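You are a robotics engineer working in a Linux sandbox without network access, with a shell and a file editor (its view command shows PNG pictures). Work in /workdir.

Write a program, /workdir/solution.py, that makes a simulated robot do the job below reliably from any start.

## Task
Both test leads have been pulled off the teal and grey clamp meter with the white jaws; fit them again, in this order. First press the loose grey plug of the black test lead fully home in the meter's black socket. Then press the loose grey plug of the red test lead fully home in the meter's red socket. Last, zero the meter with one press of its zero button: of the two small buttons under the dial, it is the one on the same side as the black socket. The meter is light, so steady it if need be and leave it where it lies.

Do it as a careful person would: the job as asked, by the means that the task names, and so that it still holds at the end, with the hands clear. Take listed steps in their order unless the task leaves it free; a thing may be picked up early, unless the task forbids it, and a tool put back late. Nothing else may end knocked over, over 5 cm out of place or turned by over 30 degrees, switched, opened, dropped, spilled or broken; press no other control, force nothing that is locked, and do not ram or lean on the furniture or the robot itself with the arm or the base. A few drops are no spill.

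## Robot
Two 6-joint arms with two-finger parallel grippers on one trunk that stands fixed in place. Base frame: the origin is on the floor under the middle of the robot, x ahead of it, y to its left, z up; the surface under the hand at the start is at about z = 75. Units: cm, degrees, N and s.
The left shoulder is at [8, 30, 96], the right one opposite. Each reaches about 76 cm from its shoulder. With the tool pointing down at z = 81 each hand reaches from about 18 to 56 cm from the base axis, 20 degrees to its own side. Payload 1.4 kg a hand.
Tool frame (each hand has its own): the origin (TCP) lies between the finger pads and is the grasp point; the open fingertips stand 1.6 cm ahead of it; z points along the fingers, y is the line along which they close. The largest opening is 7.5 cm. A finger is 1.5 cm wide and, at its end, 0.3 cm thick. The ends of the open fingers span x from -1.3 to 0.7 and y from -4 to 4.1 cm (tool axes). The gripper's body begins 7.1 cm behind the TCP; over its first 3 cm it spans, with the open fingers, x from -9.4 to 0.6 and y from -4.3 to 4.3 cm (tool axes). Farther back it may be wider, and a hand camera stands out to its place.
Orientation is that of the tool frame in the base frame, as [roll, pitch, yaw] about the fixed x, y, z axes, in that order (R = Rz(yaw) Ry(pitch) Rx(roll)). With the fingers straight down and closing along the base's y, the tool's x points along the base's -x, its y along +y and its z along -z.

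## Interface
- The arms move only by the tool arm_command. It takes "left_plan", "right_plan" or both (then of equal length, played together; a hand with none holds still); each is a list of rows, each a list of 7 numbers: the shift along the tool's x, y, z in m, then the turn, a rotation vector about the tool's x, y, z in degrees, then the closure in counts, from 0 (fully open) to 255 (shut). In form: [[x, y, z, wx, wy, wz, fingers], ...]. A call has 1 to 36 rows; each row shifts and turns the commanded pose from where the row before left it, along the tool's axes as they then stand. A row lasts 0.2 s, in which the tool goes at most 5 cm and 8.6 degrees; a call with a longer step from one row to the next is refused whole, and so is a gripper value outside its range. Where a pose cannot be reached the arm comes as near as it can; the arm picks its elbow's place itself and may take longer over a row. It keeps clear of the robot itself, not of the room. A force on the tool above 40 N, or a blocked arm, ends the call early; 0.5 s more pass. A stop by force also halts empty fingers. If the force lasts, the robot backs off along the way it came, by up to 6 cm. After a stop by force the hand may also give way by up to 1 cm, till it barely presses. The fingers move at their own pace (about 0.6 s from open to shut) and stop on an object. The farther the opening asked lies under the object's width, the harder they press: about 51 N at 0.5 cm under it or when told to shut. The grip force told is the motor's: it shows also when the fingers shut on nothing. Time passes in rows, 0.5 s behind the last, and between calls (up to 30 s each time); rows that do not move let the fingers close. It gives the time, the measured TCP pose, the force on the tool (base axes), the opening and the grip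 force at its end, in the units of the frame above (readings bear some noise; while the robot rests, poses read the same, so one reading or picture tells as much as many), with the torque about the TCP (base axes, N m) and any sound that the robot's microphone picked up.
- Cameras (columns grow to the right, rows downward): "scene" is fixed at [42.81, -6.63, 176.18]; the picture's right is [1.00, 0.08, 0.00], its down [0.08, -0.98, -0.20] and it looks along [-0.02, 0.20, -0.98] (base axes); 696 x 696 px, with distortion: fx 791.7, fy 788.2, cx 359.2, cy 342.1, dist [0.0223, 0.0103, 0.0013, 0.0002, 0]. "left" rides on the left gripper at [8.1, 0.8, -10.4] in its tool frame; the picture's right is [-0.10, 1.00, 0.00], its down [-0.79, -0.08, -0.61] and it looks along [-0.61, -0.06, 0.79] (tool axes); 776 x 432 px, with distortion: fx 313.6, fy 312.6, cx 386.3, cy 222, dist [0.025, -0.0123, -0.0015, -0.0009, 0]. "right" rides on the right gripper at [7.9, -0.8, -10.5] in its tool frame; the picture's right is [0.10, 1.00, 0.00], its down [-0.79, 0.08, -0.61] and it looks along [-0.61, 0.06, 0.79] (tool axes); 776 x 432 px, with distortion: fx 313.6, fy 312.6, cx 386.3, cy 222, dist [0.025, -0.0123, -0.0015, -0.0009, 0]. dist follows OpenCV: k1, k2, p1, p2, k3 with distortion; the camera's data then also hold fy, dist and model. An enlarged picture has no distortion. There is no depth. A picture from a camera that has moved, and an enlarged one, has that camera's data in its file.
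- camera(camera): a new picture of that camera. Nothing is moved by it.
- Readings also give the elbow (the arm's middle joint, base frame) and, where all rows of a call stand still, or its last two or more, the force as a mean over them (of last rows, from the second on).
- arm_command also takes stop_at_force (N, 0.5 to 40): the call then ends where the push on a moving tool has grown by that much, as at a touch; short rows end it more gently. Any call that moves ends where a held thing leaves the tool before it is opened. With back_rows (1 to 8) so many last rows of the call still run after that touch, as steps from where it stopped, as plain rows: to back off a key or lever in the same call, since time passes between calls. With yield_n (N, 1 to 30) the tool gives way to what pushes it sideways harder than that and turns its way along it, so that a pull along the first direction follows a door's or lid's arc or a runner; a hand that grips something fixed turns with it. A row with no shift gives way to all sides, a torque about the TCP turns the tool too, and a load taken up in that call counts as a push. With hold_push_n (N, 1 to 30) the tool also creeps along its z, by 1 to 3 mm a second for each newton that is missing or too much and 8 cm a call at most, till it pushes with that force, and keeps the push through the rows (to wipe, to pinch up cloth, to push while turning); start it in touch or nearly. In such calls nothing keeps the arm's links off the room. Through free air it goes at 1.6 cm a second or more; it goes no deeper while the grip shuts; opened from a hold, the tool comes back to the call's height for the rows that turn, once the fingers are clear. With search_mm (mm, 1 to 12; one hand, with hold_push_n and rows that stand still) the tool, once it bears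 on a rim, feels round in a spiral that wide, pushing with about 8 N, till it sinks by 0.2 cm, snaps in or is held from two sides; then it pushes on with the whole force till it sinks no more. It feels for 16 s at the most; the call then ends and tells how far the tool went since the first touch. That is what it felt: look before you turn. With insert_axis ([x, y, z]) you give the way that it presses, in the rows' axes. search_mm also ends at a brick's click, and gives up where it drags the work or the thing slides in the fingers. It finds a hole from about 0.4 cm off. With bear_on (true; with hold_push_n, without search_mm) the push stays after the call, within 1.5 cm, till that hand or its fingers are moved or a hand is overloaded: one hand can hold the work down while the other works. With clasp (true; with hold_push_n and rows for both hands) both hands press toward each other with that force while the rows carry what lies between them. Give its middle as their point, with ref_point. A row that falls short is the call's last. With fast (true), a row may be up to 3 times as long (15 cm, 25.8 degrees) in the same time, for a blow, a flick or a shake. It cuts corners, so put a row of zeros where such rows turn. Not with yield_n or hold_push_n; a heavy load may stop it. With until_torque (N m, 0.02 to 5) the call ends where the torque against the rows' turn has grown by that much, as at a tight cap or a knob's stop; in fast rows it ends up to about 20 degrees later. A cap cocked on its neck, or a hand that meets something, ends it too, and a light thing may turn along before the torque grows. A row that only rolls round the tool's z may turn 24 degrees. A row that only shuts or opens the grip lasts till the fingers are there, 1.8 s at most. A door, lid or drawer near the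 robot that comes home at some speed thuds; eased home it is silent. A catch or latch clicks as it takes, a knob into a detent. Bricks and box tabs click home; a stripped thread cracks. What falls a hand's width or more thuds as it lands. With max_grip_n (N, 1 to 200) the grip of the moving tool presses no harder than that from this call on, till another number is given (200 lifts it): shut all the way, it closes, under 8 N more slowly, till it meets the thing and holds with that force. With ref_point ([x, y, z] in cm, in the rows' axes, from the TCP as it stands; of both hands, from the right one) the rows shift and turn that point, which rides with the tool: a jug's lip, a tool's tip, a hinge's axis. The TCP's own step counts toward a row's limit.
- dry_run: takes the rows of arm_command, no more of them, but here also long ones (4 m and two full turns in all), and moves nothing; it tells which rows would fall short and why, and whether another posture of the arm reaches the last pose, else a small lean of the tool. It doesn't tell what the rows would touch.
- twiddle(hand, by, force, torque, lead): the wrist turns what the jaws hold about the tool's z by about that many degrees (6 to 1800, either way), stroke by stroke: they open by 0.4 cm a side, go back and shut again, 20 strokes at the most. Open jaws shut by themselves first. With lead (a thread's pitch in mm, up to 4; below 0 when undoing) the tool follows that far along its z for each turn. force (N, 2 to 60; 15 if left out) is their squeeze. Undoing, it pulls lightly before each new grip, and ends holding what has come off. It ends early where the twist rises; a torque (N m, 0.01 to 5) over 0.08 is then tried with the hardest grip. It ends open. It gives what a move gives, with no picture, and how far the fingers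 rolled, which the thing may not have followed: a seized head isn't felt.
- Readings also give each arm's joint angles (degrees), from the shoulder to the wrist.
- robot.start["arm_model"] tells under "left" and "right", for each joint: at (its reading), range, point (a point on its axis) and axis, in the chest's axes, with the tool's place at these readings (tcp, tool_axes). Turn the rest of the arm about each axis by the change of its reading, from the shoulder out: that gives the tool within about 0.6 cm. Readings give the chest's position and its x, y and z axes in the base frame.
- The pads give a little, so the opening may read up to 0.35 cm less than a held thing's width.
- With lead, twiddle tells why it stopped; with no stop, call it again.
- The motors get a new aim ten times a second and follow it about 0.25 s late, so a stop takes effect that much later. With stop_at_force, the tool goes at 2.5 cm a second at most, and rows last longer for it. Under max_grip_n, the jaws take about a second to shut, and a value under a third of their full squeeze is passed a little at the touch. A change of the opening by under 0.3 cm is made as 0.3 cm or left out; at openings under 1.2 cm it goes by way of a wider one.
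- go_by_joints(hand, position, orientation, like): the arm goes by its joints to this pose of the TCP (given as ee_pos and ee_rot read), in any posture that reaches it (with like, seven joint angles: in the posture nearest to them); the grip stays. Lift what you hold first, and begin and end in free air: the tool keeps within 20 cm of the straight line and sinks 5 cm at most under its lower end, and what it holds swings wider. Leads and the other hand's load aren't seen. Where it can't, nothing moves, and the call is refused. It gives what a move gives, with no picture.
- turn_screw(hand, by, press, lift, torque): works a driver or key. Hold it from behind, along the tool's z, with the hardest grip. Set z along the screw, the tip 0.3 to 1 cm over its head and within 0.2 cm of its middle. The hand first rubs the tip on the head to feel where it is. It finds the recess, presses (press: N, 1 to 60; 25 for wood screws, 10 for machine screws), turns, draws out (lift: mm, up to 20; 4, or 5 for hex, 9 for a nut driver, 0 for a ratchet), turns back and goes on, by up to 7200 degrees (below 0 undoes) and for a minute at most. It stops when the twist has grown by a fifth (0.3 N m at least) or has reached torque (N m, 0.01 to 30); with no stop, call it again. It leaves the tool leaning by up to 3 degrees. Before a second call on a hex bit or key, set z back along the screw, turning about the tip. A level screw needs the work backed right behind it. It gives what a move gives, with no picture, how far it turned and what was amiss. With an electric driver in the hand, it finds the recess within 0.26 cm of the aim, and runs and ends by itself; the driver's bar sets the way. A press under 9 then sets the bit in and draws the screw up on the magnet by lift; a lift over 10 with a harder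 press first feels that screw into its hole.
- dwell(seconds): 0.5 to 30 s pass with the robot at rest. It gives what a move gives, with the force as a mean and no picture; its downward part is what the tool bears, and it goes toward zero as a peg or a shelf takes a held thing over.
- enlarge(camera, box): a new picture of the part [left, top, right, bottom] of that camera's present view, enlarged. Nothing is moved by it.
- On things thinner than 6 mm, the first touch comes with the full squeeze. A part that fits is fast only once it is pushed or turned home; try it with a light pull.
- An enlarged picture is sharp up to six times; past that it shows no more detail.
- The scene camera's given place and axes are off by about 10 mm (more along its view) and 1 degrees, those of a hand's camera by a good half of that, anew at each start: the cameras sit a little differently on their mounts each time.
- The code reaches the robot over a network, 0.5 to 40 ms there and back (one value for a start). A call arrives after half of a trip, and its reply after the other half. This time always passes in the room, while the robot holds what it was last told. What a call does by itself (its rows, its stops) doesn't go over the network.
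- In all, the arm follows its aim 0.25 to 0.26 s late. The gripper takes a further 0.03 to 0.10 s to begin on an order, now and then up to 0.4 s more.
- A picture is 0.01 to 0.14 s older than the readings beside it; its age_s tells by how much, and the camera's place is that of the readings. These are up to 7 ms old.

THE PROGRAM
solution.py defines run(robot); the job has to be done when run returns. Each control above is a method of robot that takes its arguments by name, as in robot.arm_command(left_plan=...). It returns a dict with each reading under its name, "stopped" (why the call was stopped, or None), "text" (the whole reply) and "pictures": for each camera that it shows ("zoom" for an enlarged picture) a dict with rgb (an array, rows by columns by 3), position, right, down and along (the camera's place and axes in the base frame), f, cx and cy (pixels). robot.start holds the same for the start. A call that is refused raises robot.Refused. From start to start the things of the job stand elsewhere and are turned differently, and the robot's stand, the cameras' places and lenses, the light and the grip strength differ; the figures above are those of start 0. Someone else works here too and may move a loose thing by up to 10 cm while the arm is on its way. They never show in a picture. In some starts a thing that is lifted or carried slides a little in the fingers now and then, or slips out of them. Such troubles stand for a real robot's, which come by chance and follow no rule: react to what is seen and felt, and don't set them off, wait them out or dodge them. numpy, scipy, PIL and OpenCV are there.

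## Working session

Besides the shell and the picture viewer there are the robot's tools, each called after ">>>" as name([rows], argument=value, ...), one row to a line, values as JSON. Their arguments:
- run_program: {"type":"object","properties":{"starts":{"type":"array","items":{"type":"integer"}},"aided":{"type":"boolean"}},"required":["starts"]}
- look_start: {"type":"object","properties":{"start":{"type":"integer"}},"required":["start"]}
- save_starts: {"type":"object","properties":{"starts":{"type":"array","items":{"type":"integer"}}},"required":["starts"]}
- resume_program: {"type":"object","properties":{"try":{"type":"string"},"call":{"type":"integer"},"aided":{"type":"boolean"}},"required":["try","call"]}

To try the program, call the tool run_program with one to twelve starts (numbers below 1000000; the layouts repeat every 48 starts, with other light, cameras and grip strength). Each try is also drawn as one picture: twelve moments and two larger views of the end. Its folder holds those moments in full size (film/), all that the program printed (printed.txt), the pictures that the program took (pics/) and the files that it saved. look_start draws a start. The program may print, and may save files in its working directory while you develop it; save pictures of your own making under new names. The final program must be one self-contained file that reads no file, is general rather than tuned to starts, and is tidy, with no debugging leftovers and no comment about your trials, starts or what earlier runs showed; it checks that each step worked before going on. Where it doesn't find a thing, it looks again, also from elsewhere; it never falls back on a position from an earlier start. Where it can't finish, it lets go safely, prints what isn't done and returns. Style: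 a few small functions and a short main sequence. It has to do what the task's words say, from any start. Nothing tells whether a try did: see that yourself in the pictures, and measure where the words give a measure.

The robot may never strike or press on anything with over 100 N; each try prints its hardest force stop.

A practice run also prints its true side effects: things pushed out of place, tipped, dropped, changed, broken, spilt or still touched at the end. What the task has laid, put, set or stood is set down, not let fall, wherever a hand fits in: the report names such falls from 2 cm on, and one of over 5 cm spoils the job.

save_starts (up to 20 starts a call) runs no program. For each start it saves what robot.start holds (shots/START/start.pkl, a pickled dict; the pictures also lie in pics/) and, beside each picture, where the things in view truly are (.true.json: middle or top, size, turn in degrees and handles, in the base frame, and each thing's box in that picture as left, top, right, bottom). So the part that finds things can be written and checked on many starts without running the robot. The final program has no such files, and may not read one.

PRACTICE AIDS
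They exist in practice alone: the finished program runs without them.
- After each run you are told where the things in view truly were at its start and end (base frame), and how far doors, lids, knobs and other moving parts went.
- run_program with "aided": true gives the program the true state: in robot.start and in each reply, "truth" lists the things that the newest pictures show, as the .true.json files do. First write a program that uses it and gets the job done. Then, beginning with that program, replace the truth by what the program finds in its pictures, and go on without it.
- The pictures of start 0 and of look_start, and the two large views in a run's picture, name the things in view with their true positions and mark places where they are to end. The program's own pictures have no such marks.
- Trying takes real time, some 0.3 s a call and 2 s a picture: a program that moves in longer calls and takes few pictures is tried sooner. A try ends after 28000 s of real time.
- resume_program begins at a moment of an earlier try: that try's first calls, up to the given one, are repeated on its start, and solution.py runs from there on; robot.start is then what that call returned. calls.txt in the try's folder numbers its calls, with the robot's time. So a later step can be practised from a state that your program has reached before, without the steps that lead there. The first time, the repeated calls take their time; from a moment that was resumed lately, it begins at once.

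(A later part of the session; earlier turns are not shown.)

```bash
cd /workdir; cat dev/p5_plan.py
```

```text
# ---------------------------------------------------------------- room for the hands

HOPELESS = 100.0


def bench_top(height=TABLE):
    return [(np.eye(4), (-100, -200, 0), (200, 200, height), 0)]


def meter_solids(meter):
    """The case, the jaws, the trigger and the dial."""
    return [(meter, (-1.8, -2.5, -2.6), (13.8, 2.5, -0.5), 0.5), (meter, (14, -1.9, -1.8), (21.4, 1.9, -1.3), 0.5),
            (meter, (8.5, 0, -3), (15, 5, -0.5), 0), (meter, (5, -1.5, 0), (8, 1.5, 0.6), 0)]


def plug_solids(colour, plug):
    height, tail_height, _, length = PLUG_SIZES[colour]
    return [(plug, (0, 0, 0.3), (0, 0, height - 0.4), 0.55), (plug, (0, 0, tail_height), (length + 2, 0, tail_height), 0.45)]


def underside(colour, plug):
    return apply(plug, PLUGS[colour]["barrel"])[..., 2].min(-1)


def fingers(T, gap):
    """Points on the fingers of a tool at T, as balls."""
    ends = [np.linspace(part[:4], part[4:], 4).reshape(-1, 2, 2, 3) for part in finger_parts(gap).values()]
    return balls(apply(T, np.vstack([np.linspace(end[:, 0], end[:, 1], 4).reshape(-1, 3) for end in ends])))


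def hand(T, gap):
    """Balls that fill the rest of the hand: the fingers' carriages, the body, the motor and the camera."""
    parts = np.vstack([grid((-3.4, -0.8), (-gap / 2 - 0.8, gap / 2 + 0.8), (-4.8,), (1.5,)).T, grid((-7.2, -4.4, -1.6), (-2.3, 2.3), (-9.3,), (2.8,)).T,
                       [(-4.4, 0, -13.5, 4), (3.5, 0, -12, 1.5), (8.4, 0, -11.2, 2.2)]])
    return balls(apply(T, parts[:, :3]), parts[:, 3])


def limb(side, T, gap):
    """Balls that fill the hand and the arm."""
    elbow, bend, wrist = np.moveaxis(skeleton(side, joints_of(side, T)), -2, 0)
    middles = np.stack([wrist, *np.linspace(bend, elbow, 5), *np.linspace(elbow, SHOULDER[side], 4)[1:3]], -2)
    return np.concatenate([hand(T, gap), balls(middles, (6, 6, 4.5, 4.5, 5.5, 6.5, 6, 5))], -2)


def shortfall(have, want):
    """A cost that grows from 0, at what is wanted, to hopeless where nothing is left."""
    return HOPELESS * (have <= 0) + 10 * ramp(have, want, 0) ** 2


def awkwardness(side, poses, gap, solids, room):
    """How near tool poses, and the way down to them, bring the arm to its limits and the hand to solids."""
    cost = shortfall(np.minimum(leeway(side, poses), leeway(side, shifted(poses, HOVER * Z)) + 3), 14)
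    ok = cost < HOPELESS
    if ok.any():
        cost[ok] += shortfall(clearance(fingers(poses[ok], gap), solids), room) + shortfall(clearance(hand(poses[ok], gap), solids), 1.2)
    return cost


def discomfort(poses):
    """A hand that leans far sees the bench poorly."""
    return ((np.degrees(np.arcsin(np.clip(-poses[..., 2, 0], -1, 1))) - 12) / 18) ** 2


def cheapest(costs, *stacks):
    best = np.unravel_index(costs.argmin(), costs.shape)
    return costs[best], *(np.broadcast_to(stack, (*costs.shape, 4, 4))[best] for stack in stacks)


def first_clear(costs, rooms, clear, *stacks):
    """The cheapest choice for two arms that passes the test; those like one that fails, or with no more room, cost more."""
    costs = costs + np.zeros_like(rooms)
    for _ in range(30):
        cost, *choice = cheapest(costs, *stacks)
        if cost >= HOPELESS or clear is None or clear(*choice):
            return cost, *choice
        failed = costs.argmin()
        costs += 3 * (rooms < rooms.flat[failed] + 0.7) + 3 * (norm((stacks[-1] - choice[-1])[..., :3, 3], axis=-1) < 0.01)
    return HOPELESS, *choice


# ---------------------------------------------------------------- leads

class Lead(NamedTuple):
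    """In the meter's frame: where a lead stays put and where it heads for, its length up to there if pinned, and the turn that straightens it."""
    anchor: np.ndarray
    course: np.ndarray
    free: float
    ease: float


def read_lead(view, colour, plug, meter):
    """A lead counts as pinned if it heads into the meter or goes out of sight at its edge, and does not show on its face."""
    points, shows = trace_lead(view, colour, plug)
    points, plug = apply(inv(meter), points) * [1, 1, 0] - 1.55 * Z, inv(meter) @ plug
    onward = points + (points - points[np.maximum(np.arange(len(points)) - 3, 0)])
    gaps, gaps_onward = (clearance(balls(course[:, None]), meter_solids(np.eye(4))) for course in (points, onward))
    lengths, first = LEAD_STEP * np.arange(len(points)), np.append(gaps[:-1] < 0.5, True).argmax()
    spare, there = lengths - norm(points - SOCKETS[colour], axis=1), slice(first, first + 10)
    lost = gaps_onward[first] < -0.6 or ((shows < 0.25) & (gaps < 0.3))[there].any() or gaps[-1] < 1.3 and first + 4 > len(points)
    pinned = lost and ((shows > 0.5) & (gaps < -0.9))[there].sum() < 4 and spare[first] < 22
    last = first if pinned else np.append(spare[:-1] > 12, True).argmax()
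    chords = np.unwrap([bearing(plug[:3, 0]), *bearing(points[:last + 1] - plug[:3, 3]), bearing(points[last] - SOCKETS[colour])], period=360)
    course = points[last] + 8 * pinned * unit(plug[:3, 3] - points[last]) * [1, 1, 0]
    return Lead(points[last], course, lengths[last] if pinned else np.inf, chords[-1] - chords[0])


def first_lift(plug, lead):
    """Up, and toward the lead; no farther than a short, pinned lead allows."""
    return min(3.2, 0.5 + 0.3 * lead.free) * Z + 1.2 * plug[:3, 0] * [1, 1, 0]


def lacking(colour, lead):
    """By how much a pinned lead is too short for its plug to be brought to the socket."""
    return norm((lead.anchor - SOCKETS[colour])[:2]) + 12 - lead.free


def lead_costs(colour, lead, seats):
    """For plugs seated in these ways, how near tail and lead will pass to what has to stay clear."""
    _, tail_height, _, length = PLUG_SIZES[colour]
    tails, share = apply(seats, block(np.linspace(1, length, 5), (0,), (tail_height,))), np.linspace(0, 1, 30)[:, None]
    ends = tails[:, -1:]
    curves = (1 - share) ** 2 * ends + 2 * share * (1 - share) * (ends + 8 * seats[:, None, :3, 0]) + share ** 2 * lead.course
    trails = np.concatenate([tails, curves], 1)
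    keep_clear = [(curves, SOCKETS[colour]), (trails, ZERO)] + [(trails, SOCKETS["red"])] * (colour == "black")
    return 5 * ramp(seats[:, 0, 0], 0.1, 0.9) + sum(shortfall(norm((points - place)[..., :2], axis=-1).min(1) + 0.1, 3.2) for points, place in keep_clear)


# ---------------------------------------------------------------- choosing grasps

class Grasp(NamedTuple):
    """The tool's pose in the plug's frame as the fingers begin to shut and once they have, and what follows on the grasp."""
    cost: float
    side: str
    opening: float
    tool: np.ndarray
    shut: np.ndarray
    way: np.ndarray
    sequel: str


SEATS = {colour: frame(place + SEATED * Z, spin(np.arange(0, 360, 6), Z)) for colour, place in SOCKETS.items()}


def barrel_grasps(colour):
    """The tool in the plug's frame, with its pads on both sides of the barrel."""
    flip, tilt = grid((0, 180), range(0, 46, 5))
    poses, lowest = tool((0, 0, 0), flip, tilt), {"black": 0.9, "red": 0.38}[colour] + 0.44 * np.sin(np.radians(tilt))
    return shifted(poses, lowest[:, None] * Z - apply(poses, (0.25, 0, 1.45)))


def rod_grasps(plug, rod):
    """The tool in the plug's frame, from about above, with its pads on both sides of a round part that lies along the rod's x."""
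    up = (plug @ rod)[2, :3]
    roll, flip, tilt = grid(range(-30, 31, 10), (0, 180), range(-10, 41, 10))
    poses = tool((0, 0, 0), flip, tilt)
    poses = shifted(poses, (0.4 * abs(np.sin(np.radians(tilt))) - 0.25)[:, None] * Z - apply(poses, np.outer(0.2 + 0.1 * np.sign(tilt), X)[:, None] + 1.45 * Z)[:, 0])
    return rod @ frame(R=spin(roll - np.degrees(np.arctan2(up[1], up[2])), X)) @ poses


def seat_reach(bench, side, poses):
    return awkwardness(side, bench.meter @ poses, 1.7, bench_top(bench.meter[2, 3] - 3.1) + meter_solids(bench.meter), 0.3) + discomfort(bench.meter @ poses)


def crowding(colour, poses, seats, others):
    """How near the fingers at these poses, and the tails of plugs in these seats, come to other solids."""
    tails = balls(apply(seats, np.outer(range(1, 7), X) + PLUG_SIZES[colour][1] * Z), 0.5)
    return shortfall(clearance(fingers(poses, 1.4), others) - 0.4, 0.6) + shortfall(clearance(tails, others), 1)


def hindrance(bench):
    """For each way to turn the black plug in its socket, how much harder that makes it to seat the red one."""
    seats, total = SEATS["red"][::2], 0
    for tools in np.split(barrel_grasps("red"), 2):
        poses = seats @ tools[1::2, None]
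        costs = np.min([seat_reach(bench, side, poses) for side in SHOULDER], 0) + 5 * ramp(seats[:, 0, 0], 0.1, 0.9)
        total += np.array([(costs + crowding("red", poses, seats, plug_solids("black", black))).min().clip(0, 30) / 2 for black in SEATS["black"]])
    return total - total.min()


def seat_costs(bench, side, colour, helds, lead, straight=None):
    """The costs of all ways to turn plugs held like this over their socket; straight is the hand's heading for a straight lead."""
    seats = SEATS[colour]
    poses = seats @ inv(helds)[:, None]
    cost = seat_reach(bench, side, poses) + lead_costs(colour, lead, seats) + bench.doubt(colour + " seat", seats)
    for other, seat in bench.seated.items():
        cost += crowding(colour, poses, seats, plug_solids(other, seat))
    bend = (bearing(lead.course - SOCKETS[colour]) - bearing(seats[:, :3, 0]) + 180) % 360 - 180
    looped = 0 if straight is None else abs(straight[:, None] - heading_of(bench.meter @ poses) - bend) > 180
    return cost + 5 * (bend / 150) ** 2 + 3 * looped + bench.hindrance, seats


def choose_meeting(bench, giver, colour, held, lead, clear=None):
    """Where to hold up a plug by its tail for the other hand: the cost, the plug's pose, and that hand's grasp."""
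    taker, takes, holder = OTHER[giver], barrel_grasps(colour), inv(held)
    take_costs = (seat_costs(bench, taker, colour, inv(takes), lead)[0].min(1) + shortfall(apart(hand(takes, 2.2), hand(holder, 0.7)), 1.5)
                  + shortfall(np.minimum(*(apart(fingers(takes, gap), fingers(holder, 1.2)) for gap in (1, 2.2))) - 0.35, 0.8))
    x, y, yaw, roll, pitch = grid((30, 37), (-12, 0, 12), range(0, 360, 15), range(-75, 76, 15), (-30, -15, 0, 15))
    plugs = frame(np.column_stack([x, y, np.full_like(x, TABLE + 14)]), spin(yaw, Z) @ spin(pitch, Y) @ spin(roll, X))
    span = apply(bench.meter, lead.anchor) - plugs[:, :3, 3]
    base = shortfall(leeway(giver, plugs @ holder), 25) + norm(span, axis=1) / 12 + (angle(span, plugs[:, :3, 0]) / 120) ** 2 + bench.doubt("meeting", plugs)
    options = []
    for k in np.argsort(take_costs)[:6]:
        cost = base + take_costs[k] + sum(shortfall(leeway(taker, plugs @ frame(height * Z) @ takes[k]), 25) for height in (0, 8)) / 2
        best = np.argsort(cost)[:150]
        limbs = limb(giver, plugs[best] @ holder, 0.7), limb(taker, plugs[best] @ takes[k], 2.2)
        ways_in = limb(taker, shifted(plugs[best] @ frame(8 * Z) @ takes[k], (5 * np.sign(SHOULDER[taker][1]) * Y + Z) * np.arange(3)[:, None, None]), 2.2)
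        room = np.min([apart(limbs[0][:, -8:], limbs[1]), apart(limbs[0], limbs[1][:, -8:]), apart(limbs[0], ways_in).min(0) - 3], 0)
        cost = cost[best] + shortfall(room, 7) + sum(shortfall(clearance(part, bench_top()) - 3, 5) for part in limbs)
        options.append((cost, room, plugs[best], takes[k, None]))
    costs, rooms, plugs, takes = map(np.array, zip(*options))
    return first_clear(costs, rooms, clear, plugs, takes)


def direct_grasps(bench, side, colour, plug, lead, solids):
    """Grasps by the barrel, from which the plug can be seated; the closing pads may set a leaning plug straighter."""
    shuts, pivot = barrel_grasps(colour), 0.4 * PLUG_SIZES[colour][0] * Z
    later = seat_costs(bench, side, colour, inv(shuts), lead, heading_of(plug @ shuts) + lead.ease)[0].min(1)
    for roll in (0, 10, 20, 28):
        righting, opening = frame(pivot, spin(-np.sign(plug[2, 1]) * roll, X)) @ frame(-pivot), 2.6 + roll / 40
        poses = plug @ righting @ shuts
        costs = awkwardness(side, poses, opening, solids + bench_top(underside(colour, plug)), 0.35) + discomfort(poses) / 2 + roll / 4
        for cost, after, shut in zip(costs, later, shuts):
            yield Grasp(cost + min(after, 45), side, opening, righting @ shut, shut, -righting[:3, 2], "seat" if after < 45 else "lay down")


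def indirect_grasps(bench, side, colour, plug, lead, solids):
    """Grasps by the tail, for handing the plug over, and across the barrel, for laying it down elsewhere."""
    height, tail_height, neck, _ = PLUG_SIZES[colour]
    for rod, opening in (frame((neck + 0.9, 0, tail_height)), 1.9), (frame(0.5 * height * Z, spin(-90, Y)), 2.4):
        tools = rod_grasps(plug, rod)
        costs = awkwardness(side, plug @ tools, opening, solids + bench_top(underside(colour, plug) - 0.2), 0.4) + discomfort(plug @ tools) / 2
        costs += shortfall(clearance(fingers(tools, opening), plug_solids(colour, np.eye(4))), 0.35)
        for k in np.argsort(costs)[:8]:
            after = 12 + choose_meeting(bench, side, colour, inv(tools[k]), lead)[0] if rod[0, 3] and costs[k] < HOPELESS else 50
            way = inv(plug)[:3, :3] @ (tools[k][:3, 1] @ plug[2, :3] * (plug @ tools[k])[:3, 1] - Z)
            yield Grasp(costs[k] + min(after, 50), side, opening, tools[k], tools[k], unit(way), "hand over" if after < 50 else "lay down")


def grasps(bench, sides, colour, plug, lead, solids):
    """The ways to take a plug, best first."""
    found = []
    for kind in (direct_grasps, indirect_grasps):
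        if all(grasp.cost > 18 for grasp in found):
            found += [grasp._replace(cost=grasp.cost + bench.doubt(colour + side, grasp.tool))
                      for side in sides for grasp in kind(bench, side, colour, plug, lead, solids) if grasp.cost < HOPELESS]
    return sorted(found, key=lambda grasp: grasp.cost)


def hold_costs(bench, side, lead):
    """The costs and the poses, in the meter's frame, of grips across the meter's case or its jaws."""
    x, flip, tilt = grid((0, 2, 4, 6, 16.8), (0, 180), range(0, 41, 8))
    holds = tool(np.column_stack([x, 0 * x, -1.9 - 0.3 * (x > 15)]), flip, tilt) @ frame(0.4 * X - TIP)
    cost = awkwardness(side, bench.meter @ holds, 7.5, bench_top() + meter_solids(bench.meter) + bench.seated_solids(), 0.6)
    return cost + abs(x - lead.anchor[0]) / 3 + discomfort(bench.meter @ holds) + bench.doubt("hold", holds), holds


def choose_pull(bench, side, colour, held, plug, lead, clear=None):
    """For drawing a pinned lead out: the other hand's grip on the meter, this hand's pose meanwhile, and its shift."""
    end, anchor = apply(plug, PLUGS[colour]["lead"][:32].mean(0)), apply(bench.meter, lead.anchor)
    heading, tilt, roll = grid(heading_of(plug @ inv(held)) + np.arange(-60, 61, 20), range(0, 46, 15), range(-45, 46, 15))
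    waits = tool((0, 0, 0), heading, tilt, roll)
    waits = shifted(waits, end - apply(waits @ held @ inv(plug), end))
    wait_costs = awkwardness(side, waits, 1, bench_top() + meter_solids(bench.meter) + bench.seated_solids(), 1.5) + degrees_between(waits, plug @ inv(held)) / 30
    wait_costs += shortfall(underside(colour, waits @ held) - TABLE + 0.5, 1.5)
    veer, rise = grid(range(-75, 76, 25), (20, 35, 55))
    shifts = anchor + spin(bearing(end - anchor) + veer, Z) @ spin(rise, -Y) @ X * (lead.free + lacking(colour, lead) + 5) - end
    ends = shifted(waits[:, None], shifts)
    pull_costs = wait_costs[:, None] + shortfall(leeway(side, ends), 14) + abs(veer) / 25 + rise / 20 + shortfall(30 - abs(ends[..., 1, 3]), 8)
    costs, holds = hold_costs(bench, OTHER[side], lead)
    best, limbs = np.argsort(costs)[:20], (limb(side, waits[:, None], 1), limb(side, ends, 1))
    helpers = limb(OTHER[side], shifted(bench.meter @ holds[best, None], np.outer((0, HOVER), Z)), 7.5)
    rooms = np.array([np.minimum(apart(limbs[0], np.vstack(helper)), apart(limbs[1], helper[0])) for helper in helpers])
    return first_clear(costs[best, None, None] + pull_costs + shortfall(rooms + 2, 9), rooms, clear, holds[best, None, None], waits[:, None], frame(shifts))


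def choose_puller(bench, colour, plug, lead):
    """The side that should take a plug with a pinned lead, so that the other can steady the meter."""
    def cost(side):
        ways = grasps(bench, [side], colour, plug, lead, meter_solids(bench.meter) + bench.seated_solids())
        return ways[0].cost + choose_pull(bench, side, colour, inv(ways[0].shut), shifted(plug, first_lift(plug, lead)), lead)[0] if ways else np.inf
    return min(SHOULDER, key=cost)


def choose_rest(bench, arm, lead):
    """The tool's pose for standing its plug on a bare spot nearby, as upright as it can and handy for a new grasp."""
    here, anchor, takes = arm.pose @ arm.held, apply(bench.meter, lead.anchor), barrel_grasps(arm.colour)
    spots = bench.spots[np.argsort(norm(bench.spots - here[:3, 3], axis=1))[:80:2], None]
    poses = tool(spots, *grid(heading_of(arm.pose) + np.arange(-90, 91, 30), range(-15, 46, 10), range(-45, 46, 15))).reshape(-1, 4, 4)
    lowest = np.minimum(apply(poses @ arm.held, THE_PLUG[arm.colour].corners)[..., 2].min(-1), apply(poses, TIP)[..., 2] - 0.5)
    poses = shifted(poses, (TABLE + 1.5 - lowest)[..., None] * Z)
    plugs = poses @ arm.held
    cost = (angle(plugs[:, :3, 2], Z) / 6 + norm((plugs - here)[:, :2, 3], axis=1) / 4 + degrees_between(plugs, here) / 40 + bench.doubt("rest", poses)
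            + 5 * np.maximum(norm(plugs[:, :3, 3] - anchor, axis=1) - lead.free - 2, 0))
    best = np.argsort(cost + shortfall(leeway(arm.side, poses), 14))[:400]
    later = np.min([shortfall(leeway(side, plugs[best, None] @ takes) - 6, 14) + seat_costs(bench, side, arm.colour, inv(takes), lead)[0].min(1)
                    for side in SHOULDER], (0, 2))
    return cheapest(cost[best] + later.clip(0, 20) / 2 + awkwardness(arm.side, poses[best], 2, bench_top() + meter_solids(bench.meter), 1.5), poses[best])[1]


def choose_press(bench, side):
    """Cost and tool pose, in the meter's frame, of the best way to put the shut fingertips on the zero button."""
    presses = tool(ZERO, *grid(range(0, 360, 10), range(15, 51, 5))) @ frame(-TIP)
    solids = bench_top(bench.meter[2, 3] - 3.1) + meter_solids(bench.meter)[1:] + bench.seated_solids()
    return cheapest(awkwardness(side, bench.meter @ presses, 0, solids, 1.3) + discomfort(bench.meter @ presses) + bench.doubt("press", presses), presses)
```

```bash
cd /workdir; cat dev/p6_job.py; cat dev/hook.py; cat dev/build.sh dev/lim.sh dev/s.sh
```

```text
# ---------------------------------------------------------------- looking and reaching

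class Bench:
    """The cameras, the arms, and what is known of the meter, has been done, is being tried, and has failed."""

    def __init__(self, robot):
        self.link = Link(robot)
        self.scene, self.arms = Camera(self.link, "scene"), {side: Arm(self.link, side) for side in SHOULDER}
        self.meter = self.spots = self.lead = self.hindrance = None
        self.seated, self.zeroed, self.trying, self.failed = {}, False, {}, []

    def doubt(self, what, poses):
        """A cost on poses like those that have failed."""
        return sum(5 * ramp(degrees_between(poses, T), 45, 0) for name, T in self.failed if name == what)

    def seated_parts(self):
        return [apply(seat, part) for colour, seat in self.seated.items() for part in PLUGS[colour].values()]

    def seated_solids(self):
        return [solid for colour, seat in self.seated.items() for solid in plug_solids(colour, self.meter @ seat)]

    def use(self, side):
        self.arms[OTHER[side]].park()
        return self.arms[side]

    def rehearse(self, *moves):
        """Whether the robot can take its arms, one after the other, along these paths."""
        paths = {side: [arm.aim] for side, arm in self.arms.items()}
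        for arm, path in moves:
            paths[arm.side] += list(path[np.linspace(0, len(path) - 1, min(len(path), 11)).astype(int)])
            paths[OTHER[arm.side]] += paths[OTHER[arm.side]][-1:] * min(len(path), 11)
        left, right = (arm.plan(paths[side][1:]) for side, arm in self.arms.items())
        return "short by" not in self.link.call("dry_run", **left, **right)["text"]

    def on_ray(self, pose, height):
        """The scene camera tells distances poorly, so a pose is moved along its ray to a known height."""
        eye = self.scene.told[:3, 3]
        return frame(eye + (pose[:3, 3] - eye) * (height - eye[2]) / (pose[2, 3] - eye[2]), pose[:3, :3])

    def find(self, thing, covers=()):
        """Search with the scene camera, then with the camera of each hand."""
        pose = self.scene.hunt(thing, (31, 55), (-24, 0, 24), 12, covers)
        if pose is not None and thing is THE_METER:
            return self.on_ray(pose, thing.height)
        if pose is not None:
            on_meter = clearance(balls(self.on_ray(pose, TABLE + 1.5)[None, :3, 3]), meter_solids(self.meter)[:1]) < -0.3
            return self.on_ray(pose, TABLE + 3.1 * on_meter + pose[2, 3] - underside(thing.name, pose))
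        for arm in self.arms.values():
            if pose is None:
                arm.travel(tool((30, 24 * arm.outward, 98), -45 * arm.outward, 5))
                pose = arm.hunt(thing, (24, 40, 56), np.array([-8, 8, 24]) * arm.outward, 8, covers)
                arm.park()
        return need(pose, f"the {thing.name} {'' if thing is THE_METER else 'plug '}is not to be seen")

    def survey(self):
        """With the hands clear, find the meter and see which plugs sit in it."""
        for arm in self.arms.values():
            if not arm.calibrated:
                arm.calibrate()
            arm.park()
        meter = None if self.meter is None else self.scene.recognise(THE_METER, self.meter, 4.5)
        self.meter = self.find(THE_METER) if meter is None else self.on_ray(meter, THE_METER.height)
        if "pop" in self.link.sounds and self.seated:
            for colour in [colour for colour in self.seated if not self.shows_seated(colour)] or list(self.seated)[-1:]:
                del self.seated[colour]
        self.link.sounds = ""

    def shows_seated(self, colour):
        seat = self.meter @ self.seated[colour]
        plug = self.scene.follow(THE_PLUG[colour], seat)
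        return plug is not None and norm((self.on_ray(plug, seat[2, 3]) - seat)[:3, 3]) < 0.5

    def find_plug(self, colour):
        plug = self.find(THE_PLUG[colour], [apply(self.meter, part) for part in self.seated_parts()])
        self.spots = bare_spots(self.scene.look(block((22, 62), (-32, 32), (TABLE,)), 0))
        self.lead = read_lead(self.scene.look(plug[None, :3, 3], 24), colour, plug, self.meter)
        self.hindrance = hindrance(self) if colour == "black" else 0
        return plug, self.lead


def check_hold(arm):
    """Make sure that the plug is still in the fingers, and see how it sits there."""
    need(arm.gap > 0.25, "the plug has left the fingers")
    thing, guess = THE_PLUG[arm.colour], arm.pose @ arm.held
    view = arm.look(apply(guess, thing.corners), 1.0)
    options = dict(slack=(0.5, 0.2, 0.5, 5, 10, 5), prior=guess)
    fits = [best_fit(view, thing.model, [guess], (0.15, 0.1, 0.05, 0.03), **options)]
    if fits[0][1] < 0.75:
        fits.append(best_fit(view, thing.model, guess @ frame(0.4 * np.array([0 * X, X, -X, Z, -Z])), (0.4, 0.3, 0.2, 0.1, 0.05, 0.03), **options))
    pose, share, _ = max(fits, key=lambda result: result[1] * result[2])
    if share > 0.6:
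        arm.held = inv(arm.pose) @ pose


class Target:
    """A thing that one hand's camera keeps in sight; fixtures are parts that ride on it and hide some of it."""

    def __init__(self, arm, thing, guess, fixtures=(), turns=()):
        self.arm, self.thing, self.pose, self.fixtures, self.keeps_twist = arm, thing, guess, fixtures, False
        pose = arm.recognise(thing, guess, 6, self.covers(), turns)
        if pose is None and thing is THE_METER:
            arm.slide(HOVER * Z)
            pose = arm.hunt(thing, guess[0, 3] + np.array([-6, 6]), guess[1, 3] + np.array([-6, 6]), 6, self.covers()[len(fixtures):])
        self.update(pose)

    def covers(self):
        load = [apply(self.arm.pose @ self.arm.held, part) for part in PLUGS[self.arm.colour].values()] if self.arm.colour else []
        return [apply(self.pose, part) for part in self.fixtures] + load

    def update(self, pose):
        need(pose, f"the {'meter' if self.thing is THE_METER else 'plug'} is not where it was")
        self.pose = pose @ frame(R=spin(self.keeps_twist * bearing(pose[:3, :3].T @ self.pose[:3, 0]), Z))

    def follow(self):
        if self.arm.colour:
            check_hold(self.arm)
        self.update(self.arm.follow(self.thing, self.pose, self.covers()))


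def close_in(target, place, way, stages, beyond=0.0):
    """Bring the tool along way to place(), both in the target's frame, correcting by sight at each stage's distance to its tolerance."""
    arm, settled = target.arm, False
    for distance, tolerance in stages:
        for attempt in range(10):
            goal, direction = target.pose @ frame(-distance * way) @ place(), target.pose[:3, :3] @ way
            miss = apply(goal, TIP) - apply(arm.pose, TIP)
            ahead, aside, askew = miss @ direction, norm(np.cross(miss, direction)), degrees_between(goal, arm.pose)
            need(askew < 40, "the target has turned")
            settled = settled and ahead > -0.2 - distance / 4 and aside < 0.6 and askew < 4 + attempt / 2
            if settled and ahead < 0.4 and aside < tolerance * (1 + attempt / 8):
                break
            if settled:
                arm.nudge(miss - min(ahead, 0) * direction)
            else:
                arm.settle(goal, direction)
            settled = True
            target.follow()
        else:
            raise Trouble("the hand does not come to its place")
    end = apply(goal, TIP) + (distance + beyond) * direction
    for _ in range(2):
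        if (end - apply(arm.pose, TIP)) @ direction > 0.2 + beyond:
            arm.nudge(end - apply(arm.pose, TIP), 0.3)


# ---------------------------------------------------------------- the steps of the job

def reach_for(bench, colour, plug, lead):
    """Bring a hand over the plug, choosing the grasp anew from what its camera shows."""
    sides = [choose_puller(bench, colour, plug, lead)] if lacking(colour, lead) > 0 else list(SHOULDER)
    pose, arm = plug, None

    def effort(grasp):
        return grasp.cost + (degrees_between(pose @ grasp.tool, arm.pose) / 50 if arm is bench.arms[grasp.side] else 4)

    for _ in range(4):
        solids = [(shifted(T, (pose - plug)[:3, 3]), *size) for T, *size in meter_solids(bench.meter) + bench.seated_solids()]
        grasp = need(min(grasps(bench, sides, colour, pose, lead, solids), key=effort, default=None), "no hand can take the plug")
        if arm is not bench.arms[grasp.side]:
            arm, pose = bench.use(grasp.side), frame(plug[:3, 3], pose[:3, :3])
        elif degrees_between(pose @ grasp.tool, arm.pose) < 25:
            return target, grasp
        arm.opening, bench.trying = grasp.opening, {colour + grasp.side: grasp.tool}
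        arm.travel(pose @ frame(-HOVER * grasp.way) @ grasp.tool)
        target = Target(arm, THE_PLUG[colour], pose, turns=RESTING)
        pose = target.pose
    raise Trouble("the plug looks different from every side")


def take(target, grasp, distance):
    """Close in on a plug and shut the fingers on it."""
    arm, by_barrel = target.arm, grasp.sequel == "seat"
    arm.opening, target.keeps_twist = grasp.opening, by_barrel
    close_in(target, lambda: grasp.tool, grasp.way, [(distance, 0.15)], 0 if by_barrel else 0.2)
    arm.grip(0)
    for _ in range(2):
        if by_barrel and arm.gap > 1.1:
            arm.grip(arm.gap + 0.5)
            arm.grip(0)
    need(0.8 < arm.gap < 1.15 if by_barrel else 0.3 < arm.gap < 1.6, "the fingers did not shut on the plug alone")
    arm.colour, arm.held = target.thing.name, inv(grasp.shut)


def draw_lead(bench, arm, plug, lead):
    """Draw more of a pinned lead out from under the meter, while the other hand steadies the meter."""
    helper, drift = bench.arms[OTHER[arm.side]], (arm.aim @ arm.held - plug)[:3, 3]
    helper.opening = 7.5

    def clear(hold, wait, shift):
        wait, hold = shifted(wait, drift), bench.meter @ hold
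        hold = shifted(hold, 2 * unit((wait - hold)[:3, 3]))
        return bench.rehearse((arm, wait[None]), (helper, route(helper.side, helper.aim, shifted(hold, HOVER * Z))),
                              (helper, hold[None]), (arm, between(wait, shift @ wait, np.linspace(0, 1, 5))))

    cost, hold, wait, shift = choose_pull(bench, arm.side, arm.colour, arm.held, plug, lead, clear)
    need(cost < HOPELESS, "the other hand has no room to steady the meter")
    bench.trying["hold"] = hold
    arm.play(steps(arm.aim, shifted(wait, drift), 1.0, 4))
    helper.travel(bench.meter @ frame((HOVER + 1) * Z) @ hold)
    close_in(Target(helper, THE_METER, bench.meter, bench.seated_parts()), lambda: hold, -Z, [(3.2, 0.25)])
    helper.grip(0)
    need(helper.gap > 3, "the fingers did not shut on the meter")
    arm.slide(shift[:3, 3], 0.7)
    arm.slide(-2 * unit(shift[:3, 3]))
    bench.lead = lead._replace(free=lead.free + lacking(arm.colour, lead))
    helper.release()
    helper.park()


def hand_over(bench, giver, lead):
    """Hold the plug up by its tail, and take it by its barrel with the other hand."""
    taker = bench.arms[OTHER[giver.side]]
    taker.opening = 2.2

    def clear(plug, grasp):
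        way_in = route(taker.side, taker.aim, plug @ frame(8 * Z) @ grasp)
        return apart(limb(taker.side, way_in, 2.2), limb(giver.side, plug @ inv(giver.held), 0.7)).min() > 4 and bench.rehearse(
            (giver, route(giver.side, giver.aim, plug @ inv(giver.held))), (taker, way_in), (taker, plug @ frame(np.outer((4, 0, -1), Z)) @ grasp))

    cost, plug, grasp = choose_meeting(bench, giver.side, giver.colour, giver.held, lead, clear)
    need(cost < HOPELESS, "the hands cannot meet")
    bench.trying["meeting"] = plug
    giver.travel(plug @ inv(giver.held), 3.0)
    check_hold(giver)
    plug = giver.pose @ giver.held
    taker.travel(plug @ frame(8 * Z) @ grasp, 2.5)
    target = Target(taker, THE_PLUG[giver.colour], plug, [apply(inv(giver.held), part) for part in finger_parts(giver.gap).values()])
    take(target, Grasp(0, taker.side, 2.2, grasp, grasp, -Z, "seat"), 2.3)
    giver.way, taker.way = giver.pose[:3, 2], None
    giver.release()
    giver.park()
    return taker


def carry(bench, arm, lead, straight):
    """Bring the held plug over its socket, choosing its turn anew from what the camera shows; gives the meter in sight and the seat."""
    meter = None
    for _ in range(4):
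        check_hold(arm)
        cost, seat = cheapest(*seat_costs(bench, arm.side, arm.colour, arm.held[None], lead, straight))
        need(cost < HOPELESS, "the socket is out of reach with this grasp")
        over = bench.meter @ seat @ frame(4 * Z) @ inv(arm.held)
        if meter and degrees_between(over, arm.pose) < 25 and norm((over - arm.pose)[:3, 3]) < 5.5:
            return meter, seat
        arm.travel(over, 3.0)
        meter = Target(arm, THE_METER, bench.meter, bench.seated_parts())
        bench.meter = meter.pose
    raise Trouble("the meter does not stay in its place")


def insert(bench, meter, seat):
    """Line the plug up with its socket and push, if need be a little nearer or farther than it looks; True once it has snapped home."""
    arm, bench.link.sounds = meter.arm, ""
    sight = unit((inv(meter.pose) @ arm.fix @ arm.told)[:3, 3] - seat[:3, 3]) * [1, 1, 0]
    for offset in (0, 0.3, -0.3):
        place = shifted(seat, offset * sight)
        close_in(meter, lambda: place @ inv(arm.held), -Z, [(1.6, 0.4), (0.65, 0.12)], 0.5)
        meter.follow()
        in_line = norm((inv(meter.pose @ seat) @ arm.pose @ arm.held)[:2, 3]) < 0.28 + abs(offset)
        if "snap" in bench.link.sounds or in_line and arm.press(arm.held[:3, 3], (8, 14, 18, 22, 26), "snap"):
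            bench.seated[arm.colour], bench.meter = seat, meter.pose
            return True
        arm.slide(1.8 * Z, 0.5)
    bench.failed.append((arm.colour + " seat", seat))
    arm.slide(HOVER * Z)
    return False


def fit_plug(bench, colour):
    plug, lead = bench.find_plug(colour)
    target, grasp = reach_for(bench, colour, plug, lead)
    take(target, grasp, 2.3)
    arm, lift = target.arm, first_lift(target.pose, lead)
    straight = heading_of(arm.pose)[None] + lead.ease
    arm.slide(lift)
    check_hold(arm)
    if lacking(colour, lead) > 0:
        draw_lead(bench, arm, frame(plug[:3, 3] + lift, (arm.pose @ arm.held)[:3, :3]), lead)
    else:
        arm.slide(1.4 * lift)
    need(grasp.sequel != "lay down", "the plug has to be put down and taken anew")
    if grasp.sequel == "hand over":
        arm, straight = hand_over(bench, arm, lead), None
    need(any(insert(bench, *carry(bench, arm, lead, straight)) for _ in range(2)), "the plug does not snap home")
    arm.release()


def zero_meter(bench):
    arm = bench.use(min(SHOULDER, key=lambda side: choose_press(bench, side)[0]))
    arm.opening = 0
    arm.travel(bench.meter @ frame(HOVER * Z) @ choose_press(bench, arm.side)[1])
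    meter = Target(arm, THE_METER, bench.meter, bench.seated_parts())
    bench.meter = meter.pose
    cost, press = choose_press(bench, arm.side)
    need(cost < HOPELESS, "the zero button is out of reach")
    bench.trying = {"press": press}
    if degrees_between(meter.pose @ press, arm.pose) > 20:
        arm.travel(meter.pose @ frame(HOVER * Z) @ press)
        meter.follow()
    try:
        close_in(meter, lambda: press, -Z, [(3.5, 0.5), (0.8, 0.12)], 0.3)
        need(arm.press(TIP, (3, 5, 7, 9), "click"), "the zero button does not click")
    finally:
        bench.zeroed = "click" in bench.link.sounds


def lay_down(bench, arm):
    """Stand the held plug on the bench, lowering it until it is borne."""
    rest, rise = choose_rest(bench, arm, bench.lead), min(4, bench.lead.free / 4) * Z
    bench.failed.append(("rest", rest))
    arm.travel(shifted(rest, rise), 3.0)
    arm.settle(rest, -Z)
    for _ in range(8):
        height = arm.pose[2, 3]
        arm.nudge(-0.6 * Z)
        if height - arm.pose[2, 3] < 0.25:
            return


def let_go(bench):
    """Leave both hands empty and clear of the work."""
    for arm in sorted(bench.arms.values(), key=lambda arm: arm.colour is not None):
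        for step in (lambda: arm.colour and arm.gap > 0.25 and lay_down(bench, arm), arm.release, arm.park):
            for _ in range(3):
                try:
                    step()
                    break
                except Trouble as trouble:
                    print(f"While letting go, {trouble}.")


def still_to_do(bench):
    return [f"fit the {colour} plug" for colour in PLUGS if colour not in bench.seated] + ["zero the meter"] * (not bench.zeroed)


def run(robot):
    bench = Bench(robot)
    for _ in range(14):
        try:
            bench.survey()
            loose = [colour for colour in PLUGS if colour not in bench.seated]
            if loose:
                fit_plug(bench, loose[0])
            elif not bench.zeroed:
                zero_meter(bench)
            else:
                return
        except Trouble as trouble:
            print(f"Starting this step again: {trouble}.")
            bench.failed += bench.trying.items()
        bench.trying = {}
        let_go(bench)
    if still_to_do(bench):
        print("Not done: " + ", ".join(still_to_do(bench)) + ".")


# ================= development hook
import pickle as _pickle, time as _time, traceback as _tb
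np.set_printoptions(precision=2, suppress=True, linewidth=200)
_LOG=[]; _TXT=[]; _S={'t':0,'n':0,'view':None}; _LIMIT=globals().get('_LIMIT',620)
class _Late(Exception): pass
def _say(*a): _TXT.append(f"{_S['n']:3d} {_S['t']:5.1f} "+' '.join(str(x) for x in a))
def print(*a): _say('PRINT',*a)
def _pp(T): return f"{T[:3,3]} z{T[:3,2]} h{bearing(T[:3,0]):.0f}"
def _tl(T): return f"h{heading_of(T):.0f} t{np.degrees(np.arcsin(-T[2,0])):.0f} r{np.degrees(np.arcsin(T[2,1])):.0f}"
class _Robot:
    def __init__(s,r): s.r=r; s.start=r.start; s.Refused=r.Refused
    def __getattr__(s,name):
        def call(**k):
            if _S['t']>_LIMIT: raise _Late()
            rep=getattr(s.r,name)(**k); _S['n']+=1; _S['t']=rep.get('time_s',_S['t']); _S['reply']=rep
            if rep.get('stopped'): _say('STOPPED',rep['stopped'])
            if rep.get('heard'): _say('HEARD',rep['heard'])
            if name=='arm_command':
                odd=[l for l in rep['text'].split('\n') if l.strip() and 'joints allow' not in l and 'stops so far' not in l and not l.startswith(('left_','right_','time_s','chest','heard','It is shown','pictures'))]
                if odd: _say('  text',' / '.join(odd)[:260])
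            return rep
        return call
def _wrap(owner,name,after,before=None):
    f=owner[name] if isinstance(owner,dict) else getattr(owner,name)
    def g(*a,**k):
        if before: before(*a,**k)
        r=f(*a,**k)
        if after: after(r,*a,**k)
        return r
    if isinstance(owner,dict): owner[name]=g
    else: setattr(owner,name,g)
def _look(v,cam,*a):
    p=dict(_S['reply']['pictures']['zoom']); p['rgb']=cv2.imencode('.jpg',p['rgb'],[1,93])[1]
    v.log=dict(tag='view',n=_S['n'],cam=cam.name,pic=p,cast=cam.cast,fix=cam.fix,hidden=v.hidden,pose=getattr(cam,'pose',None),gap=getattr(cam,'gap',None),fits=[]); _LOG.append(v.log)
def _kind(model):
    return 'meter' if model is meter_model else next((c for c in PLUGS if THE_PLUG[c].model is model),'finger')
def _best(r,view,model,guesses,*a,**k):
    view.log['hidden']=view.hidden; view.log['fits'].append((_kind(model),r[0],float(r[1]),float(r[2]),guesses[0]))
    _say(' fit',view.log['cam'],_kind(model),_pp(r[0]),f'{r[1]:.2f} {r[2]:.0f} moved',r[0][:3,3]-guesses[0][:3,3],f'{degrees_between(r[0],guesses[0]):.0f}')
def _play(r,arm,poses):
    _say('  move',arm.side[0],len(poses),arm.pose[:3,3],_tl(arm.pose),'lag',arm.aim[:3,3]-arm.pose[:3,3],'F',np.array(arm.reply[arm.side+'_force']),'gap',arm.gap,f'lee{leeway(arm.side,arm.aim):.0f}')
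    _LOG.append(dict(tag='move',n=_S['n'],side=arm.side,aim=arm.aim,pose=arm.pose))
_G=globals()
_wrap(Camera,'look',_look); _wrap(_G,'best_fit',_best); _wrap(Arm,'play',_play)
_wrap(Arm,'calibrate',lambda r,arm:_say('MOUNT',arm.side,arm.mount[:3,3]))
_wrap(Arm,'press',lambda r,*a:_say('PRESS',r))
_wrap(Arm,'nudge',None,lambda arm,shift,*a:_say(' nudge',shift))
_wrap(Arm,'settle',None,lambda arm,goal,way:_say(' settle',apply(goal,TIP)-apply(arm.pose,TIP),f'{degrees_between(goal,arm.pose):.1f}'))
_wrap(Bench,'rehearse',lambda r,*a:_say('REHEARSE',r,_S['reply']['text'][:170]))
_wrap(Bench,'survey',lambda r,b:_say('SURVEY',_pp(b.meter),list(b.seated),b.zeroed))
_wrap(Bench,'find_plug',lambda r,b,c:_say('PLUG',c,_pp(r[0]),'anchor',r[1].anchor[:2],f'free {r[1].free:.0f} ease {r[1].ease:.0f} lacks {lacking(c,r[1]):.0f} spots {len(b.spots)}'))
_wrap(_G,'reach_for',lambda r,*a:_say('GRASP',r[1].side,r[1].sequel,_pp(r[0].pose),f'cost {r[1].cost:.1f} flip {int(r[1].tool[0,0]>0)}',_tl(r[0].pose@r[1].tool),f'right {degrees_between(r[1].tool,r[1].shut):.0f}'))
_wrap(_G,'take',lambda r,t,*a:_say('TAKEN',t.arm.gap))
_wrap(_G,'carry',lambda r,*a:_say('CARRY yaw',round(bearing(r[1][:3,0])),_tl(r[0].arm.pose)))
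_wrap(_G,'insert',lambda r,*a:_say('INSERT',r))
for _n in ('draw_lead','hand_over','lay_down','zero_meter'): _wrap(_G,_n,lambda r,*a,_n=_n:_say('DONE',_n),lambda *a,_n=_n:_say('BEGIN',_n))
_run=run
def run(robot):
    try: _run(_Robot(robot)); _say('END')
    except _Late: _say('LATE')
    except Exception: _say('CRASH',_tb.format_exc())
    finally:
        _pickle.dump(_LOG,open('log.pkl','wb')); open('log.txt','w').write('\n'.join(_TXT)+'\n')
cd /workdir; cat dev/p[1-6]_*.py > /tmp/final.py; if [ "$1" = final ]; then cp /tmp/final.py solution.py; else cat /tmp/final.py dev/hook.py $1 > solution.py; fi; python3 -c "exec(open('solution.py').read())" && wc -l solution.py
# build with a sim-time limit
cd /workdir; sh dev/build.sh >/dev/null; sed -i "s/globals().get('_LIMIT',[0-9]*)/$1/" solution.py; grep -c "_LIMIT=$1" solution.py
# summary of a run's log
for d in "$@"; do echo "== $d"; grep -E '^ *[0-9]+ +[0-9.]+ [A-Z]|  text|File|Error' runs/$d/log.txt | grep -v -E 'MOUNT|text stops so far|HEARD snap|REHEARSE True|DONE|INSERT True' | sed 's/  */ /g' | awk '{k=$3$4$5; if(k==p){n++; if(n<2)print}else{n=0;print}; p=k}' | cut -c1-${W:-150} | head -${N:-40}; done
```

```bash
cd /workdir; sh dev/lim.sh 800
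```

```text
1
```

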